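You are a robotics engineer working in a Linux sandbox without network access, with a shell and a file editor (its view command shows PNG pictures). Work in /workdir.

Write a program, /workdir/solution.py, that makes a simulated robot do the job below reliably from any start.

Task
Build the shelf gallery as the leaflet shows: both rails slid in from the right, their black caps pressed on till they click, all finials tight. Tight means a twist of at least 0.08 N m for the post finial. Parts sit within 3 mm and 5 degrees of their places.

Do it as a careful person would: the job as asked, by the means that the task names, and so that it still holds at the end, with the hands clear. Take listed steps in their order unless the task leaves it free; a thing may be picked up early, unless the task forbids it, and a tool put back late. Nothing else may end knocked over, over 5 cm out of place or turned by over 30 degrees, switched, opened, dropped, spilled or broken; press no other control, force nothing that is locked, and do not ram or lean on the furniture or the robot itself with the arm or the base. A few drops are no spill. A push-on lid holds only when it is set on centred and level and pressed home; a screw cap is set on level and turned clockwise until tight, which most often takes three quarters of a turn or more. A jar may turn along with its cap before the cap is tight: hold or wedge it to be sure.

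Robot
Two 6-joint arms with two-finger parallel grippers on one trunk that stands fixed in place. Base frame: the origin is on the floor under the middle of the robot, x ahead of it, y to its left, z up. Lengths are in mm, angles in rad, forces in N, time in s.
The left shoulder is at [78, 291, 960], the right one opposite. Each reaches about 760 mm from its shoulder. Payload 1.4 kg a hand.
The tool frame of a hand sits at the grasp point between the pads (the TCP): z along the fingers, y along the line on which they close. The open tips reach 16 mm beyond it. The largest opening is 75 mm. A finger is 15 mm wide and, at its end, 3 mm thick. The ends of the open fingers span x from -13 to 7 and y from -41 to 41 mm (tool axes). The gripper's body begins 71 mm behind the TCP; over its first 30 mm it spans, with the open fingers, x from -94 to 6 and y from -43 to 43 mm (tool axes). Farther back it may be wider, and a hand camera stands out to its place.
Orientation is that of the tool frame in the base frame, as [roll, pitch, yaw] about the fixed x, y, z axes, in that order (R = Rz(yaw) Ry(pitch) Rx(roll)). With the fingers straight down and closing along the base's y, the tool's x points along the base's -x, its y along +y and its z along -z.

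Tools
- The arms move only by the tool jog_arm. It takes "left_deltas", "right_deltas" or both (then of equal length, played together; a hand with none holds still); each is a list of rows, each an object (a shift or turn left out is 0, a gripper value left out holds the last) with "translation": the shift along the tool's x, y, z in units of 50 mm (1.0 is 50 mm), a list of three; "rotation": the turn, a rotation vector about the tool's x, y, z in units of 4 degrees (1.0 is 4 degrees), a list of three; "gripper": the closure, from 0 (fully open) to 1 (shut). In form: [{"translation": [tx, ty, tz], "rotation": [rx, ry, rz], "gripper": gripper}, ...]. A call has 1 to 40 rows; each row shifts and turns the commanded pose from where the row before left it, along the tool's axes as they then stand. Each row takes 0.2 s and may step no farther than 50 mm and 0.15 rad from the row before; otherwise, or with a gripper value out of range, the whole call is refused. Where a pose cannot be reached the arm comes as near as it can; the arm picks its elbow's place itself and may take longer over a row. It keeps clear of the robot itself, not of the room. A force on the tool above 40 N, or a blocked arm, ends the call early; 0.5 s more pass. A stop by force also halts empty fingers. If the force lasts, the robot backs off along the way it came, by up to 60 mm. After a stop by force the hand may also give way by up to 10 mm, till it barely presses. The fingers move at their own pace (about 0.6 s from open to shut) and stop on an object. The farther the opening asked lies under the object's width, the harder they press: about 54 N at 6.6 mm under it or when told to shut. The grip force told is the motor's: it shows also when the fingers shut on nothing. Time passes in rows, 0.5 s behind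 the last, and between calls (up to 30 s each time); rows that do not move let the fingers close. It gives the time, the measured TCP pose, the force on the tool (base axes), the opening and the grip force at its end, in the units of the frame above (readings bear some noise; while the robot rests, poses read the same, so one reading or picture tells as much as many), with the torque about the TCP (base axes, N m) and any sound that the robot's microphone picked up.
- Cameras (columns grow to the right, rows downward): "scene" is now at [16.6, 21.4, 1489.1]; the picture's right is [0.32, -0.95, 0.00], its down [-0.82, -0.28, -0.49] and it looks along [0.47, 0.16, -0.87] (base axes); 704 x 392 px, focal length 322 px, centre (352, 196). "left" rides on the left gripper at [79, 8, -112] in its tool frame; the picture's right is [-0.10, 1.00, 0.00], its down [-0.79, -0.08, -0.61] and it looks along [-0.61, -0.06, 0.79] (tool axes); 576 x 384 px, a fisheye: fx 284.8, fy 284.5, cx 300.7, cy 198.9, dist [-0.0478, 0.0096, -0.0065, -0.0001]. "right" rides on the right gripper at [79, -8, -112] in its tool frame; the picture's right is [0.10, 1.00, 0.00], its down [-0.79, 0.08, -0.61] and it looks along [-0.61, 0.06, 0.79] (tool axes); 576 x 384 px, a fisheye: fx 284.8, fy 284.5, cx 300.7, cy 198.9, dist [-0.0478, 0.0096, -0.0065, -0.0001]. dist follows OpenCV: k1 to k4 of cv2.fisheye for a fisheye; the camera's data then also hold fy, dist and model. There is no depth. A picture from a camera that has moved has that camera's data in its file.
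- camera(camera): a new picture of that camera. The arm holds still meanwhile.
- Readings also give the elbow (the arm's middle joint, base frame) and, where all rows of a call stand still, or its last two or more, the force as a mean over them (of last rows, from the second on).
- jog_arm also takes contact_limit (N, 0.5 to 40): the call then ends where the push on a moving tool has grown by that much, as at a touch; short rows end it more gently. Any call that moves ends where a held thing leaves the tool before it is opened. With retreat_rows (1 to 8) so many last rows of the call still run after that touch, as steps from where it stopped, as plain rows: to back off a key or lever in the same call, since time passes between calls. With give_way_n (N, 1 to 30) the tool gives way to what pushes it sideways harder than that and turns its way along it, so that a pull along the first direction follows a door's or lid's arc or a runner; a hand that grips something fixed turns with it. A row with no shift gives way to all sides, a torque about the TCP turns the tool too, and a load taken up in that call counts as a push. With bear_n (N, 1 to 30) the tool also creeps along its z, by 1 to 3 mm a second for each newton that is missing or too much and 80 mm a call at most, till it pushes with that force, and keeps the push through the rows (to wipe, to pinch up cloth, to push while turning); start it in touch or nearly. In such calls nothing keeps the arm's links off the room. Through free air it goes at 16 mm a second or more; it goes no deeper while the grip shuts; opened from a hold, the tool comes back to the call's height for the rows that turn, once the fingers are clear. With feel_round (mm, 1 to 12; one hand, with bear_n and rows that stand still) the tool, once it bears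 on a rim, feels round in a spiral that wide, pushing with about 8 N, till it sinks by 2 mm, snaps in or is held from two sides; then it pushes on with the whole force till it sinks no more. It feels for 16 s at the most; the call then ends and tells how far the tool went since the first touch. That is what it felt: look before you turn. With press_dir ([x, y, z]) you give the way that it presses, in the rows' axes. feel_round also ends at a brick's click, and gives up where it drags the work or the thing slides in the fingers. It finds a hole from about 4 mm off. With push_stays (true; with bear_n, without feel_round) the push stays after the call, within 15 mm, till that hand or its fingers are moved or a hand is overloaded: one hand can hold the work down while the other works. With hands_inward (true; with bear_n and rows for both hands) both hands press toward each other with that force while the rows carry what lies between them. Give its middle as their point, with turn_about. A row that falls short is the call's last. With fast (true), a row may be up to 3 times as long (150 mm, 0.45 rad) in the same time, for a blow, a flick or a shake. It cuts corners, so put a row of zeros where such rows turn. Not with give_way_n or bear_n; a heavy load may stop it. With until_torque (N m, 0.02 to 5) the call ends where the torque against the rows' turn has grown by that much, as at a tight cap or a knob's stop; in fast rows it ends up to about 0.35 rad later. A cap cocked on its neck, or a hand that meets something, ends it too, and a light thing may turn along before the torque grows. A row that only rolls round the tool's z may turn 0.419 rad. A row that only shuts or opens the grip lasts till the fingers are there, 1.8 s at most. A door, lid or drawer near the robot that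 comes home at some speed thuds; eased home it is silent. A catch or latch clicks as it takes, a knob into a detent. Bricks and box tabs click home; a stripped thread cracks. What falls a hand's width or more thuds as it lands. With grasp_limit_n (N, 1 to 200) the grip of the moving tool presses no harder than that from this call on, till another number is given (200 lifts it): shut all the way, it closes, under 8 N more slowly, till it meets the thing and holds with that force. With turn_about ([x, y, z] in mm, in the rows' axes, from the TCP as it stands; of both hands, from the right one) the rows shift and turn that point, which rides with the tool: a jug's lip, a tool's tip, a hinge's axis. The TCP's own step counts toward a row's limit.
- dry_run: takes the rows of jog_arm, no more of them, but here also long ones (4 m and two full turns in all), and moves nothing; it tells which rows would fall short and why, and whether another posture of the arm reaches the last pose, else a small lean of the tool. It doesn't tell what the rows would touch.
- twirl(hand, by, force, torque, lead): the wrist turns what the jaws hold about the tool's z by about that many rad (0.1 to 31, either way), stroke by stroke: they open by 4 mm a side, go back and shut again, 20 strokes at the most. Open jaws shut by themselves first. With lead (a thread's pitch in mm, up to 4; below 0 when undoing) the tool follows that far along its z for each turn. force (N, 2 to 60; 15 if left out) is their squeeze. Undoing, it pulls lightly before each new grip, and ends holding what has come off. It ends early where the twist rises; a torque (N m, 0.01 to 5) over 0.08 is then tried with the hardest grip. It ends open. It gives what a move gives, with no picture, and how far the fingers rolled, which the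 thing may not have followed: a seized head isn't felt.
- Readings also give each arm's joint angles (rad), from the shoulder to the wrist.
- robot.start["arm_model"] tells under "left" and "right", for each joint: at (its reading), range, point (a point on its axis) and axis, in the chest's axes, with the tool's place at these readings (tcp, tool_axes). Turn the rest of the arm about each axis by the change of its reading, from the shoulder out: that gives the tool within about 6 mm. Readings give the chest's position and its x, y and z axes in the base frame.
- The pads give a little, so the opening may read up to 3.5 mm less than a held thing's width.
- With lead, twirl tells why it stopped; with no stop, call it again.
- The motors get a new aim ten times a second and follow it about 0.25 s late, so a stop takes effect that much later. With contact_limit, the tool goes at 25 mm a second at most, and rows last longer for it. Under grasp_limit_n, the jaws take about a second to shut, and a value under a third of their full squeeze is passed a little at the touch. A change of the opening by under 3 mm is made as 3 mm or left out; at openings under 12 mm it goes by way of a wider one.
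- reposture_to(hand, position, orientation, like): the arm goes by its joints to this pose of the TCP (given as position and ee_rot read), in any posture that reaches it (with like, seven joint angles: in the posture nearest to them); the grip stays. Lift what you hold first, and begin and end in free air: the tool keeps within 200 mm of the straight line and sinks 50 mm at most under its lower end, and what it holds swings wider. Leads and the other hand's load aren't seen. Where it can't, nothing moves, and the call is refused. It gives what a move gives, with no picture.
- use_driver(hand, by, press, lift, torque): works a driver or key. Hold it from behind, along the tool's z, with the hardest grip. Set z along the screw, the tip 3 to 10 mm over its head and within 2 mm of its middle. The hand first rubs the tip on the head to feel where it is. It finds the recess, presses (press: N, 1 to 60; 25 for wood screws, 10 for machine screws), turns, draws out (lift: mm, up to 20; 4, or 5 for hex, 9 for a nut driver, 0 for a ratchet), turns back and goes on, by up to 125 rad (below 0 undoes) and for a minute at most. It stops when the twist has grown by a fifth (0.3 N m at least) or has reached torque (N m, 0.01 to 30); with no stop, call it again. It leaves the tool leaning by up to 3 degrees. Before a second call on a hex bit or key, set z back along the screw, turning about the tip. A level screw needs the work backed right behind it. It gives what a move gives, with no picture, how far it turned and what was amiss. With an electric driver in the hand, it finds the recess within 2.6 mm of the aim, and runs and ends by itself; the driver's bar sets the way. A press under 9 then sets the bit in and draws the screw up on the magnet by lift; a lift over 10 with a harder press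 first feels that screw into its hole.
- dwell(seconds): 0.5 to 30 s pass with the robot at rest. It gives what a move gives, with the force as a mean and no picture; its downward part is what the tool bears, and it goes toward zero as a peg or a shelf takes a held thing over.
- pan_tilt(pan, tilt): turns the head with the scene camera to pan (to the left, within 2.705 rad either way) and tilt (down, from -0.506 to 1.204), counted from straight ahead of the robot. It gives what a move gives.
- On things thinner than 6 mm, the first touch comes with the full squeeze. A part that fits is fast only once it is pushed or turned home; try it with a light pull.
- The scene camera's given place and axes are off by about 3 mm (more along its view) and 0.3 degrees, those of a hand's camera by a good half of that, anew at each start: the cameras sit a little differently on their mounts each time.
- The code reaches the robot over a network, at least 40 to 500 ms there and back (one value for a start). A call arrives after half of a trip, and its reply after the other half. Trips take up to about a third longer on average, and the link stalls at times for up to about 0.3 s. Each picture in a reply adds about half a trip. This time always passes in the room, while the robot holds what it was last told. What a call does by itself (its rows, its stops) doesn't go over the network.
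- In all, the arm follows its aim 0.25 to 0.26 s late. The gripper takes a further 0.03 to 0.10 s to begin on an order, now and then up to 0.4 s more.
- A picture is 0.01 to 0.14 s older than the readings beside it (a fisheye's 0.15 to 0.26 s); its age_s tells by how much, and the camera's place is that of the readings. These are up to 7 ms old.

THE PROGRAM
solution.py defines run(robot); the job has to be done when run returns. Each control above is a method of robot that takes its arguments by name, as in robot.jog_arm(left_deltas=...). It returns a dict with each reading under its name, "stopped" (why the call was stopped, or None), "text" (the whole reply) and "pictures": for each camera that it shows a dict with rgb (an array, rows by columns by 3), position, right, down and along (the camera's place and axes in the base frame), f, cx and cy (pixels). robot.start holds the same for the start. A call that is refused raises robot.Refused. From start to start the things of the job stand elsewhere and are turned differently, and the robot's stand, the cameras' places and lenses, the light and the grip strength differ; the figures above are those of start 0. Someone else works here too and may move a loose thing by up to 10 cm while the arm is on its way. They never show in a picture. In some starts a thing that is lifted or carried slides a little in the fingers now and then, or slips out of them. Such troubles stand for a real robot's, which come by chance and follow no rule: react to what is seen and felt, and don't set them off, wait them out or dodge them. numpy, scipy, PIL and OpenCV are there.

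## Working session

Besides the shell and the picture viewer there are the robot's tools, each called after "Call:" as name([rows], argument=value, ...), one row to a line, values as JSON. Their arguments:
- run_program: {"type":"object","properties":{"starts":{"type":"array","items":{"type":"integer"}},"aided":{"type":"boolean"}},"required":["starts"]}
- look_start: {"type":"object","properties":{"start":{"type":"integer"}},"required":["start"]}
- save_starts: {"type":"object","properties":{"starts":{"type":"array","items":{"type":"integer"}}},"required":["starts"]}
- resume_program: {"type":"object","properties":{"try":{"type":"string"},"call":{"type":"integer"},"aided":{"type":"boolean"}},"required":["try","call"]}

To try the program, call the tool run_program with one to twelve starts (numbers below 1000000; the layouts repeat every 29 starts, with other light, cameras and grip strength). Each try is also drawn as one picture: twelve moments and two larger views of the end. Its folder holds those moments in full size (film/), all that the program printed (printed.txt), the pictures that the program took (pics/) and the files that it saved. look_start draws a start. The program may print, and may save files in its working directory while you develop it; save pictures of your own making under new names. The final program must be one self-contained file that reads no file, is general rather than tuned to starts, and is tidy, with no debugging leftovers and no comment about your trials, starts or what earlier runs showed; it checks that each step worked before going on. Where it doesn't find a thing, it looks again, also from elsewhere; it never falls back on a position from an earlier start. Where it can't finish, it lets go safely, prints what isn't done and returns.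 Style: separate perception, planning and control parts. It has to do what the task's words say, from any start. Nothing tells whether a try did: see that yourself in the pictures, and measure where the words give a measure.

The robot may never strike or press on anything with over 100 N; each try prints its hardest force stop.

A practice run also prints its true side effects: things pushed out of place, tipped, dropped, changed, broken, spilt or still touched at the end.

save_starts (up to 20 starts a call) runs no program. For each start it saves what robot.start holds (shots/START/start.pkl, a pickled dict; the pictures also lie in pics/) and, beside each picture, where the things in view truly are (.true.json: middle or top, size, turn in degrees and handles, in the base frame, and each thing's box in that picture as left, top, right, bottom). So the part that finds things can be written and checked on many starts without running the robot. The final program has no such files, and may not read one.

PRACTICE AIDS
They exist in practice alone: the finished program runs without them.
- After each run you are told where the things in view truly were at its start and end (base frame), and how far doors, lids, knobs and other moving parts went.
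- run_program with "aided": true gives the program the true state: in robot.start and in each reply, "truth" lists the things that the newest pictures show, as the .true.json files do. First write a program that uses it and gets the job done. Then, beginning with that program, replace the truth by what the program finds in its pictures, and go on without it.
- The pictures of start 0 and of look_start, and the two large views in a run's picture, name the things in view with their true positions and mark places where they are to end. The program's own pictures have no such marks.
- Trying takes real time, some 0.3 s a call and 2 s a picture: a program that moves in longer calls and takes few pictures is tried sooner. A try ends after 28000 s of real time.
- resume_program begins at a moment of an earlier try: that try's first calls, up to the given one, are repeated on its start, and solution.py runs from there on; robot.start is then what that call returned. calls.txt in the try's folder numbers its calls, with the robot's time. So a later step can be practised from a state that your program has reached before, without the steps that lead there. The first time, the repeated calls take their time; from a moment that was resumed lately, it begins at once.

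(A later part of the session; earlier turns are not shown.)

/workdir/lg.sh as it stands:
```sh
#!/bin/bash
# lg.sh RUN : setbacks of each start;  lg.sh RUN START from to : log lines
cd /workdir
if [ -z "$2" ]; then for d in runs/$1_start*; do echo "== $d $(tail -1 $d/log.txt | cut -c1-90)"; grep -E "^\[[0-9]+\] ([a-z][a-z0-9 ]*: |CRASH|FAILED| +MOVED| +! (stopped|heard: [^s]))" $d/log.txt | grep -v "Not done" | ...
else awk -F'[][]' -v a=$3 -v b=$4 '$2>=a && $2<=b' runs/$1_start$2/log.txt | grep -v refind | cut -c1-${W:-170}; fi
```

Call:
run_program(starts=[101,112,84,86,65,60,68], aided=true)

```text
start 101: the program ran to its end; ended at 2714 s after 1428 calls; force stops 0; side effects: none; picture: runs/047_start101/film.png
truly, at the start (base frame, mm): oak shelf board middle [480.0, 5.0, 742.0], turned -84.0 degrees; gallery post middle [637.0, 368.0, 778.0], turned -72.0 degrees; gallery post middle [602.0, 250.0, 778.0], turned 29.0 degrees; gallery post middle [298.0, 200.0, 778.0], turned 88.0 degrees; gallery post middle [404.0, 287.0, 778.0], turned 65.0 degrees; gallery post middle [338.0, 486.0, 778.0], turned -167.0 degrees; gallery rail middle [253.0, -44.0, 750.0], turned 175.0 degrees; gallery rail middle [303.0, -49.0, 750.0], turned 175.0 degrees; post finial middle [502.0, -282.0, 740.0], turned -90.0 degrees; post finial middle [401.0, -255.0, 740.0], turned -11.0 degrees; post finial middle [457.0, -321.0, 740.0], turned 128.0 degrees; post finial middle [569.0, -245.0, 740.0], turned -92.0 degrees; post finial middle [578.0, -430.0, 740.0], turned 33.0 degrees; rail end cap middle [267.0, 277.0, 746.0], turned 160.0 degrees; rail end cap middle [314.0, 260.0, 746.0], turned 160.0 degrees; rail rest middle [278.0, -50.0, 740.0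], turned -95.0 degrees
truly, at the end (base frame, mm): oak shelf board middle [480.0, 6.0, 742.0], turned -84.0 degrees; gallery post middle [419.0, 160.0, 785.0], turned -86.0 degrees; gallery post middle [427.0, 81.0, 785.0], turned -86.0 degrees; gallery post middle [452.0, -158.0, 785.0], turned 94.0 degrees; gallery post middle [443.0, -78.0, 785.0], turned -87.0 degrees; gallery post middle [435.0, 1.0, 785.0], turned 92.0 degrees; gallery rail middle [435.0, 6.0, 807.0], turned -174.0 degrees; gallery rail middle [435.0, 6.0, 775.0], turned -174.0 degrees; post finial middle [443.0, -78.0, 840.0], turned 164.0 degrees; post finial middle [452.0, -158.0, 840.0], turned 158.0 degrees; post finial middle [427.0, 81.0, 840.0], turned 157.0 degrees; post finial middle [435.0, 1.0, 840.0], turned 175.0 degrees; post finial middle [419.0, 160.0, 840.0], turned -135.0 degrees; rail end cap middle [417.0, 184.0, 775.0], turned -174.0 degrees; rail end cap middle [417.0, 183.0, 807.0], turned -174.0 degrees; post holder middle [450.0, 405.0, 742.0], turned -90.0 degrees
[1428] The shelf gallery is built.

start 112: the program ran to its end; ended at 4377 s after 1861 calls; force stops 0; side effects: none; picture: runs/047_start112/film.png
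truly, at the start (base frame, mm): oak shelf board middle [556.0, 264.0, 742.0], turned 101.0 degrees; gallery post middle [379.0, 594.0, 778.0], turned -28.0 degrees; gallery post middle [511.0, 707.0, 740.0], turned -143.0 degrees; gallery post middle [692.0, 505.0, 778.0], turned -21.0 degrees; gallery post middle [339.0, 318.0, 778.0], turned -55.0 degrees; gallery post middle [379.0, 521.0, 778.0], turned 92.0 degrees; gallery rail middle [350.0, 103.0, 750.0], turned -179.0 degrees; gallery rail middle [400.0, 104.0, 750.0], turned -179.0 degrees; post finial middle [489.0, -88.0, 740.0], turned 68.0 degrees; post finial middle [453.0, -143.0, 740.0], turned -156.0 degrees; post finial middle [489.0, -202.0, 740.0], turned 90.0 degrees; post finial middle [492.0, 8.0, 740.0], turned 52.0 degrees; post finial middle [571.0, -40.0, 740.0], turned -57.0 degrees; rail end cap middle [349.0, 419.0, 746.0], turned -158.0 degrees; rail end cap middle [396.0, 438.0, 746.0], turned -158.0 degrees; end cap rest middle [373.0, 429.0, 735.0], turned -68.0 degrees
truly, at the end (base frame, mm): oak shelf board middle [558.0, 263.0, 742.0], turned 102.0 degrees; gallery post middle [618.0, 194.0, 785.0], turned -80.0 degrees; gallery post middle [570.0, 429.0, 785.0], turned 100.0 degrees; gallery post middle [586.0, 351.0, 785.0], turned -81.0 degrees; gallery post middle [602.0, 272.0, 785.0], turned -80.0 degrees; gallery post middle [634.0, 116.0, 785.0], turned 100.0 degrees; gallery rail middle [603.0, 268.0, 807.0], turned -168.0 degrees; gallery rail middle [603.0, 268.0, 775.0], turned -168.0 degrees; post finial middle [602.0, 272.0, 840.0], turned -122.0 degrees; post finial middle [586.0, 351.0, 840.0], turned -150.0 degrees; post finial middle [634.0, 116.0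, 840.0], turned -143.0 degrees; post finial middle [618.0, 194.0, 840.0], turned -161.0 degrees; post finial middle [570.0, 429.0, 840.0], turned -164.0 degrees; rail end cap middle [639.0, 93.0, 775.0], turned 12.0 degrees; rail end cap middle [639.0, 93.0, 807.0], turned 12.0 degrees; end cap rest middle [375.0, 428.0, 735.0], turned -68.0 degrees
[1861] The shelf gallery is built.

start 84: the program ran to its end; ended at 1183 s after 725 calls; force stops 0; side effects: none; picture: runs/047_start84/film.png
truly, at the start (base frame, mm): oak shelf board middle [525.0, 183.0, 742.0], turned -91.0 degrees; gallery post middle [602.0, 549.0, 778.0], turned -17.0 degrees; gallery post middle [494.0, 439.0, 740.0], turned -136.0 degrees; gallery post middle [634.0, 247.0, 778.0], turned 88.0 degrees; gallery post middle [280.0, 340.0, 778.0], turned -161.0 degrees; gallery post middle [411.0, 275.0, 778.0], turned -102.0 degrees; gallery rail middle [314.0, 63.0, 750.0], turned -178.0 degrees; gallery rail middle [364.0, 65.0, 750.0], turned -178.0 degrees; post finial middle [483.0, -64.0, 740.0], turned -100.0 degrees; post finial middle [587.0, -188.0, 740.0], turned 24.0 degrees; post finial middle [440.0, -190.0, 740.0], turned 43.0 degrees; post finial middle [633.0, 19.0, 740.0], turned -171.0 degrees; post finial middle [633.0, -120.0, 740.0], turned 143.0 degrees; rail end cap middle [294.0, 405.0, 746.0], turned 175.0 degrees; rail end cap middle [344.0, 400.0, 746.0], turned 175.0 degrees; rail rest middle [340.0, 60.0, 740.0], turned -88.0 degrees
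truly, at the end (base frame, mm): oak shelf board middle [525.0, 183.0, 742.0], turned -91.0 degrees; gallery post middle [481.0, 264.0, 785.0], turned -91.0 degrees; gallery post middle [492.0, 432.0, 740.0], turned -97.0 degrees; gallery post middle [479.0, 184.0, 785.0], turned 89.0 degrees; gallery post middle [478.0, 104.0, 785.0], turned 88.0 degrees; gallery post middle [475.0, 24.0, 785.0], turned -92.0 degrees; gallery rail middle [314.0, 63.0, 750.0], turned -178.0 degrees; gallery rail middle [364.0, 65.0, 750.0], turned -178.0 degrees; post finial middle [483.0, -64.0, 740.0], turned -100.0 degrees; post finial middle [587.0, -188.0, 740.0], turned 24.0 degrees; post finial middle [440.0, -190.0, 740.0], turned 43.0 degrees; post finial middle [518.0, -334.0, 740.0], turned 105.0 degrees; post finial middle [511.0, -263.0, 740.0], turned -156.0 degrees; rail end cap middle [294.0, 405.0, 746.0], turned 175.0 degrees; rail end cap middle [344.0, 400.0, 746.0], turned 175.0 degrees; end cap rest middle [320.0, 402.0, 735.0], turned -95.0 degrees
[725] Not done: post 1, lower rail, cap of the lower rail, upper rail, cap of the upper rail, finial 5, finial 4, finial 3, finial 2, finial 1

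start 86: the program ran to its end; ended at 3752 s after 1950 calls; force stops 0; side effects: none; picture: runs/047_start86/film.png
truly, at the start (base frame, mm): oak shelf board middle [511.0, 109.0, 742.0], turned 92.0 degrees; gallery post middle [552.0, 608.0, 778.0], turned -104.0 degrees; gallery post middle [341.0, 250.0, 778.0], turned 141.0 degrees; gallery post middle [625.0, 342.0, 778.0], turned 17.0 degrees; gallery post middle [290.0, 220.0, 778.0], turned 137.0 degrees; gallery post middle [313.0, 484.0, 778.0], turned 64.0 degrees; gallery rail middle [292.0, -44.0, 750.0], turned -175.0 degrees; gallery rail middle [342.0, -40.0, 750.0], turned -175.0 degrees; post finial middle [428.0, -170.0, 740.0], turned 124.0 degrees; post finial middle [578.0, -194.0, 740.0], turned 49.0 degrees; post finial middle [341.0, -288.0, 740.0], turned 58.0 degrees; post finial middle [649.0, -279.0, 740.0], turned 12.0 degrees; post finial middle [485.0, -347.0, 740.0], turned -91.0 degrees; rail end cap middle [260.0, 354.0, 746.0], turned -157.0 degrees; rail end cap middle [306.0, 373.0, 746.0], turned -157.0 degrees; rail rest middle [318.0, -46.0, 740.0], turned -85.0 degrees
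truly, at the end (base frame, mm): oak shelf board middle [450.0, 50.0, 742.0], turned 131.0 degrees; gallery post middle [379.0, 200.0, 785.0], turned -49.0 degrees; gallery post middle [484.0, 80.0, 785.0], turned 131.0 degrees; gallery post middle [432.0, 140.0, 785.0], turned -49.0 degrees; gallery post middle [588.0, -42.0, 785.0], turned 131.0 degrees; gallery post middle [536.0, 19.0, 785.0], turned 128.0 degrees; gallery rail middle [487.0, 75.0, 807.0], turned -139.0 degrees; gallery rail middle [487.0, 75.0, 775.0], turned 41.0 degrees; post finial middle [536.0, 19.0, 840.0], turned -139.0 degrees; post finial middle [432.0, 140.0, 840.0], turned -151.0 degrees; post finial middle [588.0, -42.0, 840.0], turned -79.0 degrees; post finial middle [379.0, 200.0, 840.0], turned 171.0 degrees; post finial middle [484.0, 80.0, 840.0], turned 28.0 degrees; rail end cap middle [603.0, -60.0, 807.0], turned -139.0 degrees; rail end cap middle [603.0, -61.0, 775.0], turned 41.0 degrees; end cap rest middle [286.0, 365.0, 735.0], turned -69.0 degrees
[1950] The shelf gallery is built.

start 65: the program ran to its end; ended at 2954 s after 1369 calls; force stops 0; side effects: none; picture: runs/047_start65/film.png
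truly, at the start (base frame, mm): oak shelf board middle [479.0, 65.0, 742.0], turned -83.0 degrees; gallery post middle [239.0, 232.0, 778.0], turned -12.0 degrees; gallery post middle [571.0, 387.0, 778.0], turned -61.0 degrees; gallery post middle [327.0, 203.0, 778.0], turned 49.0 degrees; gallery post middle [634.0, 494.0, 778.0], turned -70.0 degrees; gallery post middle [502.0, 363.0, 740.0], turned -158.0 degrees; gallery rail middle [267.0, -32.0, 750.0], turned 180.0 degrees; gallery rail middle [317.0, -32.0, 750.0], turned 180.0 degrees; post finial middle [390.0, -233.0, 740.0], turned -32.0 degrees; post finial middle [323.0, -286.0, 740.0], turned 123.0 degrees; post finial middle [532.0, -394.0, 740.0], turned -84.0 degrees; post finial middle [565.0, -215.0, 740.0], turned -83.0 degrees; post finial middle [465.0, -229.0, 740.0], turned 37.0 degrees; rail end cap middle [265.0, 293.0, 746.0], turned -179.0 degrees; rail end cap middle [315.0, 294.0, 746.0], turned -179.0 degrees; rail rest middle [292.0, -35.0, 740.0], turned -90.0 degrees
truly, at the end (base frame, mm): oak shelf board middle [480.0, 65.0, 742.0], turned -83.0 degrees; gallery post middle [435.0, 60.0, 785.0], turned -84.0 degrees; gallery post middle [456.0, -99.0, 785.0], turned -83.0 degrees; gallery post middle [446.0, -20.0, 785.0], turned -85.0 degrees; gallery post middle [425.0, 139.0, 785.0], turned -85.0 degrees; gallery post middle [415.0, 218.0, 785.0], turned -84.0 degrees; gallery rail middle [435.0, 65.0, 775.0], turned -173.0 degrees; gallery rail middle [435.0, 65.0, 807.0], turned -173.0 degrees; post finial middle [456.0, -99.0, 840.0], turned -166.0 degrees; post finial middle [446.0, -20.0, 840.0], turned -166.0 degrees; post finial middle [425.0, 139.0, 840.0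], turned -175.0 degrees; post finial middle [415.0, 218.0, 840.0], turned -160.0 degrees; post finial middle [435.0, 60.0, 840.0], turned 166.0 degrees; rail end cap middle [412.0, 243.0, 775.0], turned -173.0 degrees; rail end cap middle [412.0, 243.0, 807.0], turned -173.0 degrees; post holder middle [391.0, 420.0, 742.0], turned -122.0 degrees
[1369] The shelf gallery is built.

start 60: the program ran to its end; ended at 3118 s after 1681 calls; force stops 0; side effects: none; picture: runs/047_start60/film.png
truly, at the start (base frame, mm): oak shelf board middle [496.0, 101.0, 742.0], turned -88.0 degrees; gallery post middle [627.0, 537.0, 778.0], turned -15.0 degrees; gallery post middle [316.0, 470.0, 778.0], turned 167.0 degrees; gallery post middle [681.0, 294.0, 778.0], turned 57.0 degrees; gallery post middle [614.0, 240.0, 778.0], turned 91.0 degrees; gallery post middle [372.0, 545.0, 778.0], turned 124.0 degrees; gallery rail middle [311.0, 53.0, 750.0], turned 178.0 degrees; gallery rail middle [361.0, 51.0, 750.0], turned 178.0 degrees; post finial middle [458.0, -147.0, 740.0], turned -153.0 degrees; post finial middle [410.0, -274.0, 740.0], turned -3.0 degrees; post finial middle [515.0, -267.0, 740.0], turned -170.0 degrees; post finial middle [619.0, -62.0, 740.0], turned 94.0 degrees; post finial middle [553.0, -326.0, 746.0], turned 81.0 degrees; rail end cap middle [328.0, 363.0, 746.0], turned 168.0 degrees; rail end cap middle [377.0, 352.0, 746.0], turned 168.0 degrees; end cap rest middle [354.0, 357.0, 735.0], turned -102.0 degrees
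truly, at the end (base frame, mm): oak shelf board middle [496.0, 101.0, 742.0], turned -88.0 degrees; gallery post middle [448.0, 180.0, 785.0], turned -90.0 degrees; gallery post middle [457.0, -60.0, 785.0], turned 92.0 degrees; gallery post middle [445.0, 259.0, 785.0], turned 90.0 degrees; gallery post middle [451.0, 100.0, 785.0], turned 89.0 degrees; gallery post middle [454.0, 20.0, 785.0], turned 92.0 degrees; gallery rail middle [451.0, 105.0, 775.0], turned -178.0 degrees; gallery rail middle [451.0, 105.0, 807.0], turned -178.0 degrees; post finial middle [448.0, 180.0, 840.0], turned 174.0 degrees; post finial middle [454.0, 20.0, 840.0], turned 175.0 degrees; post finial middle [445.0, 259.0, 840.0], turned -153.0 degrees; post finial middle [451.0, 100.0, 840.0], turned 180.0 degrees; post finial middle [457.0, -60.0, 840.0], turned -91.0 degrees; rail end cap middle [445.0, 284.0, 775.0], turned -179.0 degrees; rail end cap middle [444.0, 284.0, 807.0], turned -178.0 degrees; end cap rest middle [356.0, 356.0, 735.0], turned -103.0 degrees
[1681] The shelf gallery is built.

start 68: the program ran to its end; ended at 1154 s after 785 calls; force stops 0; side effects: none; picture: runs/047_start68/film.png
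truly, at the start (base frame, mm): oak shelf board middle [446.0, 73.0, 742.0], turned -87.0 degrees; gallery post middle [622.0, 330.0, 778.0], turned -90.0 degrees; gallery post middle [265.0, 260.0, 778.0], turned -141.0 degrees; gallery post middle [620.0, 468.0, 778.0], turned -38.0 degrees; gallery post middle [208.0, 305.0, 778.0], turned 178.0 degrees; gallery post middle [557.0, 317.0, 778.0], turned 118.0 degrees; gallery rail middle [224.0, 35.0, 750.0], turned -180.0 degrees; gallery rail middle [274.0, 36.0, 750.0], turned -180.0 degrees; post finial middle [409.0, -251.0, 740.0], turned -176.0 degrees; post finial middle [375.0, -213.0, 740.0], turned 0.0 degrees; post finial middle [344.0, -264.0, 740.0], turned 121.0 degrees; post finial middle [524.0, -195.0, 746.0], turned 114.0 degrees; post finial middle [606.0, -267.0, 740.0], turned 63.0 degrees; rail end cap middle [299.0, 323.0, 746.0], turned 177.0 degrees; rail end cap middle [349.0, 320.0, 746.0], turned 177.0 degrees; rail rest middle [250.0, 32.0, 740.0], turned -90.0 degrees
truly, at the end (base frame, mm): oak shelf board middle [447.0, 73.0, 742.0], turned -87.0 degrees; gallery post middle [406.0, -9.0, 785.0], turned -87.0 degrees; gallery post middle [522.0, 375.0, 740.0], turned -141.0 degrees; gallery post middle [398.0, 151.0, 785.0], turned -87.0 degrees; gallery post middle [402.0, 71.0, 785.0], turned 93.0 degrees; gallery post middle [410.0, -89.0, 785.0], turned 93.0 degrees; gallery rail middle [224.0, 35.0, 750.0], turned -180.0 degrees; gallery rail middle [274.0, 36.0, 750.0], turned -180.0 degrees; post finial middle [409.0, -251.0, 740.0], turned -176.0 degrees; post finial middle [375.0, -213.0, 740.0], turned 0.0 degrees; post finial middle [344.0, -264.0, 740.0],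 turned 121.0 degrees; post finial middle [524.0, -195.0, 746.0], turned 114.0 degrees; post finial middle [606.0, -267.0, 740.0], turned 63.0 degrees; rail end cap middle [299.0, 323.0, 746.0], turned 177.0 degrees; rail end cap middle [349.0, 320.0, 746.0], turned 177.0 degrees; post holder middle [400.0, 455.0, 742.0], turned -90.0 degrees
[785] Not done: post 1, lower rail, cap of the lower rail, upper rail, cap of the upper rail, finial 5, finial 4, finial 3, finial 2, finial 1
```

```bash
cd /workdir && N=16 ./lg.sh 047
```

```text
== runs/047_start101 [1428] The shelf gallery is built.
[336] cap of the lower rail: the cap does not go over the rail's tip
== runs/047_start112 [1861] The shelf gallery is built.
[234] post 4: a pose lies out of reach
[1190] finial 3: the finial is not in the hand as thought
[1630]    MOVED finial 6.6 [-0.7 -5.9 -3.3 -1.1 -0.1 -0.1]
[1666] finial 5: the finial is not in the hand as thought
== runs/047_start60 [1681] The shelf gallery is built.
[583] finial 5: the finial is not where it was
[1201] finial 2: a pose lies out of reach
[1205] finial 2: a pose lies out of reach
[1209] finial 2: a pose lies out of reach
== runs/047_start65 [1369] The shelf gallery is built.
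[88]    MOVED post 13.2 [ -2.1  -0.7 -12.8  -0.5  -1.3   0.2]
== runs/047_start68 [785] Not done: post 1, lower rail, cap of the lower rail, upper rail, cap of the upper ra
[82]    ! stopped in row 8 (left hand): the held thing left the tool; the commanded pose is now the measured one
[84] post 4: the post slipped out of the fingers
[281] post 1: a post had to be drawn nearer first
[379] post 1: a post had to be drawn nearer first
[478] post 1: a post had to be drawn nearer first
[577] post 1: a post had to be drawn nearer first
[675] post 1: a post had to be drawn nearer first
[775] post 1: a post had to be drawn nearer first
[775] FAILED post 1 t=1141 TRUE [79.5  0.1  0.4] yaw 0 tilt 0 board [447.0, 73.0]
== runs/047_start84 [725] Not done: post 1, lower rail, cap of the lower rail, upper rail, cap of the upper ra
[293]    MOVED post 9.8 [ 8.9  1.6  3.6 -0.1  0.1 -0.1]
[293] post 1: a pose lies out of reach
[301]    MOVED post 10.2 [-9.1 -0.7 -4.1  0.3 -0.3 -0.1]
[319] post 1: a post had to be drawn nearer first
[417] post 1: a post had to be drawn nearer first
[516] post 1: a post had to be drawn nearer first
[615] post 1: a post had to be drawn nearer first
[715] post 1: a post had to be drawn nearer first
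[715] FAILED post 1 t=1169 TRUE [79.8 -0.4  0.4] yaw 0 tilt 0 board [525.0, 183.0]
== runs/047_start86 [1950] The shelf gallery is built.
[306]    ! heard: thud
[306]    ! stopped in row 21 (left hand): the held thing left the tool; the commanded pose is now the measured one
[308] cap of the lower rail: the cap slipped out of the fingers
[629]    ! stopped in row 9 (right hand): the held thing left the tool; the commanded pose is now the measured one
[631] finial 1: the finial slipped out of the fingers
[721]    ! stopped in row 6 (right hand): the held thing left the tool; the commanded pose is now the measured one
[723] finial 1: the finial slipped out of the fingers
[1203] finial 2: the fingers missed the finial
[1401]    MOVED finial 16.7 [ -3.6  -0.5 -16.   -1.7  16.1   0.8]
```

```bash
cd /workdir && ./lg.sh 047 84 270 330; echo; ./lg.sh 047 68 270 385; echo; ./lg.sh 047 86 280 640
```

```text
[278]     #29 sight_held l board 0.83/903 [-0.5 -0.8 -1.9  0.1  0.5  0. ] post 0.78/129 [-1.2 -0.2 -2.7 -0.1  0.8 -0.2] cams 2.7 3.0
[278]     # held err [-0.1  0.6  0. ]
[281]    post in [ 1.1  0.   5.9 -0.1  0.5 -0.6]
[282]    post [ 1.5  0.6  0.6  0.5  0.  -0.1]
[289]     #30 sight_in_seat l board 0.86/471 [ 0.3  0.3 -2.5  0.2  0.5  0. ] post 0.90/84 [-0.2  0.3 -0.3 -0.1 -0.  -0.2] cams
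[289]     #31 sight_in_seat l board 0.86/471 [ 0.4  0.3 -2.5  0.2  0.5  0. ] post 0.90/84 [-0.2  0.3 -8.3 -0.1 -0.  -0.2] cams
[289]     #32 sight_in_seat l board 0.86/471 [ 0.4  0.3 -2.5  0.2  0.5  0. ] post 0.89/84 [-0.2  0.3 -4.3 -0.1 -0.  -0.2] cams
[289]   inspect post 2 -0.3 TRUE [-0.2 -0.4  0.4] yaw 0 tilt 0 board [525.0, 183.0]
[289] DONE post 2 t=528 TRUE [-0.2 -0.4  0.4] yaw 0 tilt 0 board [525.0, 183.0]
[289]   take post lying [496.5 439.4 740.7] left lean 9 (np.float64(16.0),)
[291]   OFF left [-0.1  1.3 -3.1  1.3  0.4 -0. ] goal [ 8.7 77.4 28.  84.  -5.6 53.4] [1.6 0.4 0. ]
[293]     #33 sight_lying l post 0.83/100 [ 9.   3.5  1.5 -0.1  0.   0.1] cams
[293]    MOVED post 9.8 [ 8.9  1.6  3.6 -0.1  0.1 -0.1]
[293] post 1: a pose lies out of reach
[293] SETBACK in <lambda> fit_post fetch take2 take settle joints_for
[297]   take post lying [505.5 442.9 742.2] left lean 28 (34.0, 26.0)
[301]     #34 sight_lying l post 0.88/63 [-9.6 -3.5 -0.7  0.1  0.2 -0.3] cams
[301]    MOVED post 10.2 [-9.1 -0.7 -4.1  0.3 -0.3 -0.1]
[308]    grip [ 1.  -1.6 -0.2 -0.3  0.   0. ] gap 15.7
[319]   set down post lying [529.8 441.7 742.2]
[319] post 1: a post had to be drawn nearer first
[319] SETBACK in <lambda> fit_post fetch

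[270]    grip [ 0.5 -1.4  0.1  0.5 -0.   0. ] gap 15.8
[281]   set down post lying [524.6 370.1 740.8]
[281] post 1: a post had to be drawn nearer first
[281] SETBACK in <lambda> fit_post fetch
[359]     #35 head_evidence r rail's head 0.77/41 [-0.1 -0.8  1.9  0.1 -0.1  0. ] cams 0.5 0.3 0.4
[359]     #36 head_evidence l rail's head 0.31/26 [ 0.1 -0.3  2.7  0.  -0.1 -0. ] cams 0.5 0.0 0.4
[359]     #37 head_evidence r rail's head 0.84/42 [ 0.   0.4  0.  -0.   0.1 -0. ] cams 0.5 0.4 0.5
[359]     #38 head_evidence l rail's head 0.30/42 [-0.5  0.8  5.3 -0.  -0.1 -0. ] cams 0.7 0.0 0.2
[359] SURVEY {'board': 1, 'post holder': 1, 'rail rest': 1, 'cap rest': 1, 'rail': 2, 'post': 5, 'finial': 5, 'cap': 2} board [447.3  70.9] -87.4
[359]   take post lying [523.  372.  739.8] left lean 10 (34.0, 26.0)
[363]     #39 sight_lying l post 0.89/92 [ 0.9 -0.  -0.4  0.  -0.2 -0.1] cams
[368]    grip [-1.4 -0.6  0.9  0.1 -0.  -0.1] gap 15.8
[379]   set down post lying [524.9 346.5 739.8]
[379] post 1: a post had to be drawn nearer first
[379] SETBACK in <lambda> fit_post fetch

[293]     #40 sight_in_seat l board 0.78/400 [-1.2 -2.   0.9  0.2  0.  -0.6] rail's head 0.78/11 [ 0.4 -0.5 -0.   0.   0.   0. ] cams
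[293]     #41 sight_in_seat l board 0.76/411 [-1.1 -2.   0.9  0.2  0.  -0.6] rail's head 0.00/19 [ 0. -0. -0.  0.  0.  0.] cams
[293]     #42 sight_in_seat l board 0.76/404 [-1.  -2.   0.9  0.2  0.  -0.6] rail's head 0.06/19 [-0.   0.1 -5.3 -0.  -0.   0. ] cams
[293]   inspect lower rail 0.0 TRUE [ 0.4 -0.8 -0.2] yaw -90 tilt 90 board [511.0, 109.0]
[293] DONE lower rail t=524 TRUE [ 0.4 -0.8 -0.2] yaw -90 tilt 90 board [511.0, 109.0]
[293]   take cap lying [260.9 353.7 746.8] left lean 42 (np.float64(15.2),)
[298]     #43 sight_lying l cap 0.94/21 [ 0.3 -0.3  0.2 -0.   0.   0.7] cams
[303]    grip [ 0.3  0.3 -0.2  0.1  0.2 -0.1] gap 15.0
[306]    ! heard: thud
[306]    ! stopped in row 21 (left hand): the held thing left the tool; the commanded pose is now the measured one
[308] cap of the lower rail: the cap slipped out of the fingers
[308] SETBACK in <lambda> fit_cap fetch rest sd2 set_down travel try_travel swing2 swing glide jog
[383]     #46 head_evidence r rail's head 0.77/47 [-0.1  0.5  0.3  0.  -0.1  0. ] cams 0.1 0.0 0.2
[383]     #47 head_evidence l rail's head 0.26/45 [ 0.1 -0.6  3.4  0.1 -0.1  0. ] cams 1.0 0.4 0.5
[383] SURVEY {'board': 1, 'post holder': 1, 'rail rest': 1, 'cap rest': 1, 'rail': 2, 'post': 5, 'finial': 5, 'cap': 2} board [511.5 108.9] 91.8
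[383]   take cap lying [309.5 372.2 746.3] left lean 42 (np.float64(15.2),)
[387]     #48 sight_lying l cap 0.91/28 [ 0.3 -0.8  0.6  0.   0.   0.2] cams
[391]    grip [ 1.7  1.2  0.3  0.1  0.2 -0.2] gap 14.6
[403]   set down cap upright [ 383.5 -231.8  742. ]
[403]   take cap upright [ 383.5 -231.8  742. ] right lean 42 (np.float64(15.2),)
[410]     #49 sight_lying r cap 0.94/29 [-3.3  0.   1.3 -0.   0.   1. ] cams
[415]    grip [ 1.1 -0.3 -0.2  0.1 -0.1 -0.1] gap 15.0
[427]     #50 sight_held r board 0.82/624 [-1.   1.   0.9 -0.1  0.3  0.1] cap 0.62/28 [ 0.2 -0.  -3.6 -0.   0.8  0.1] cams 2.3
[427]     # held err [ 0.3  0.2 -0.4]
[431]     #51 gauge l board 0.75/285 [ 0.8 -1.4 -1.4  0.2  0.2  0. ] cams
[434]    hold 64.56489688707308 lean 48 [ 0.3 -0.3 -0.2  0.1  0.  -0.2] 7.1
[442]    slipped on [-3.7 -0.1 -2.7  0.2 -0.3 -0.4] True backing [ 0.5 -0.4 -0.  -0.   0.1 -0.2]
[443]    pressed 6.0 9.0 [-4.8 -0.8 -0.6] [ 5.4 -1.   0.3] [-7.9  0.3 -0.5] [10.7  0.9  1.7]
[444]    pressed 11.0 12.0 [-7.4 -3.  -0.5] [ 7.4 -1.5  0.2] [-14.   -0.4  -0.3] [14.4  2.   3. ]
[445]    ! heard: snap
[445]    pressed 14.0 12.0 [-8.6 -3.9 -0.7] [ 7.5 -1.7  0.3] [-16.1  -1.7  -0.7] [13.8  1.2  2.5]
[454] DONE cap of the lower rail t=824 TRUE [-24.7  -0.7   1.8] yaw -90 tilt 90 board [511.0, 109.0]
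[454]   take rail racked [290.5 -44.8 750.6] left lean 15 (np.float64(7.8),)
[459]     #52 sight_lying l rail 0.83/168 [ 1.2 -2.7  0.7 -0.3 -0.  -0.2] cams
[466]    grip [-1.1 -0.3  0.1  0.1  0.1  0.1] gap 7.0
[479]     #53 sight_held l board 0.80/405 [ 0.9 -1.  -0.2 -0.1  0.2 -0. ] rail 0.74/119 [ 0.   0.1  0.9 -0.1  0.8 -0. ] cams 2.3
[479]     # held err [ 1.4 -0.7 -1.1]
[499]     #54 sight_held l board 0.72/140 [ 0.8 -2.1  0.2  0.4  0.  -0.4] rail 0.76/38 [ 1.1 -0.3  0.1 -0.  -0.2 -0.1] cams
[499]     # held err [ 3.1 -0.7 -3.6]
[499]    threaded [[ -1.9   0.3 222.2]
[506]     #55 sight_in_seat l board 0.85/100 [ 0.2  1.5  1.2 -0.   0.   0. ] rail's head 0.16/19 [ 0.3 -0.5  0.3  0.   0.   0. ] cams
[506]     #56 sight_in_seat l board 0.85/100 [-0.3  1.7  1.1 -0.1  0.   0.1] rail's head 0.79/19 [-3.   1.5 -4.1  0.1 -0.1 -0. ] cams
[506]     #57 sight_in_seat l board 0.85/100 [-0.1  1.4  0.9 -0.1  0.   0.1] rail's head 0.79/18 [-3.2  1.5  3.5  0.1 -0.1 -0. ] cams
[506]     #58 sight_in_seat l board 0.85/100 [ 0.   1.6  1.2 -0.   0.   0. ] rail's head 0.00/19 [0. 0. 0. 0. 0. 0.] cams
[506]     #59 sight_in_seat l board 0.85/100 [ 0.   1.6  1.2 -0.   0.   0. ] rail's head 0.00/21 [0. 0. 0. 0. 0. 0.] cams
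[506]   inspect upper rail 203.5 TRUE [  0.4   0.2 -32.5] yaw -90 tilt 90 board [511.0, 109.0]
[510]     #60 gauge l board 0.84/208 [-2.7  0.7 -1.1 -0.3 -0.2  0.8] cams
[510]     #61 gauge l board 0.85/209 [-1.3  0.5 -0.3 -0.2 -0.2  0.3] cams
[541]     #62 sight_in_seat l board 0.79/396 [ 0.7 -0.6  2.3  0.2  0.1 -0.9] rail's head 0.84/12 [ 0.2 -0.2  0.  -0.  -0.   0.1] cams
[541]     #63 sight_in_seat l board 0.78/403 [ 0.9 -0.6  2.3  0.2  0.1 -0.9] rail's head 0.00/19 [0. 0. 0. 0. 0. 0.] cams
[541]     #64 sight_in_seat l board 0.78/402 [ 1.  -0.6  2.3  0.2  0.1 -0.9] rail's head 0.00/19 [0. 0. 0. 0. 0. 0.] cams
[541]   inspect upper rail -0.0 TRUE [-0.6 -0.8 -0.5] yaw -90 tilt 90 board [511.0, 109.0]
[541] DONE upper rail t=966 TRUE [-0.6 -0.8 -0.5] yaw -90 tilt 90 board [511.0, 109.0]
[541]   take cap lying [319.2 640.9 738.1] left lean 54 (np.float64(15.2),)
[545]     #65 sight_lying l cap 0.89/20 [-1.3 -3.1  1.2  0.1 -0.2  0.6] cams
[552]    grip [ 0.1  0.7  0.5  0.1 -0.1  0.1] gap 14.6
[562]   set down cap upright [334.6 165.6 742. ]
[562]   take cap upright [334.6 165.6 742. ] right lean 30 (np.float64(15.2),)
[569]     #66 sight_lying r cap 0.95/21 [ 2.6  3.1  0.8 -0.   0.   1.2] cams
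[576]    grip [-0.6 -0.2  1.3  0.1  0.3 -0.1] gap 15.0
[589]     #67 sight_held r board 0.83/543 [-6.4  1.2  0.7 -0.2  0.4 -0.8] cap 0.63/30 [-1.5 -0.1 -4.1  0.2  3.4 -0.3] cams 2.3
[589]     # held err [ 0.5  0.4 -0.7]
[589]     #68 sight_held r board 0.83/544 [ 0.5  0.2  0.7 -0.2  0.4 -0.1] cap 0.62/29 [-1.5 -0.1 -4.2  0.2  3.2 -0.3] cams 2.3
[589]     # held err [ 0.4  0.3 -0.7]
[593]     #69 gauge l board 0.78/286 [ 3.6 -2.4  2.3  0.1  0.2  0.1] cams
[598]    hold 63.50000000000006 lean 8 [ 0.1  0.4  2.7  0.1 -0.1 -0. ] 7.1
[603]    slipped on [-3.6 -1.  -4.1  0.1 -0.4 -0.2] True backing [ 3.2  0.4  1.4  0.2  0.3 -0. ]
[604]    pressed 6.0 9.0 [-7.4 -1.  -0.9] [ 2.5 -0.5 -1.9] [-7.9  0.3  0.5] [9.9 2.3 1.6]
[605]    pressed 11.0 12.5 [-10.1  -2.5  -0.6] [ 6.2 -1.2 -1.2] [-12.2  -0.1  -1.2] [13.3 -0.8  1. ]
[606]    ! heard: snap
[606]    pressed 14.0 12.5 [-8.7 -3.8 -0.2] [ 8.9 -1.1 -1.6] [-14.3  -0.6  -1.5] [14.7 -0.9  0.1]
[615] DONE cap of the upper rail t=1105 TRUE [-27.9  -6.6   2.5] yaw -87 tilt 91 board [511.0, 109.0]
[615]   take finial lying [ 339.4 -289.6  740.8] right lean 36 (np.float64(20.4),)
[619]     #70 sight_lying r finial 0.71/39 [-2.2 -0.1 -0.5 -0.   0.  -0.3] cams
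[626]    grip [ 1.3  1.3 -0.7 -0.4  0.  -0.3] gap 20.2
[629]    ! stopped in row 9 (right hand): the held thing left the tool; the commanded pose is now the measured one
[631] finial 1: the finial slipped out of the fingers
[631] SETBACK in <lambda> fit_finial set_on_stud travel try_travel swing2 swing glide jog
```

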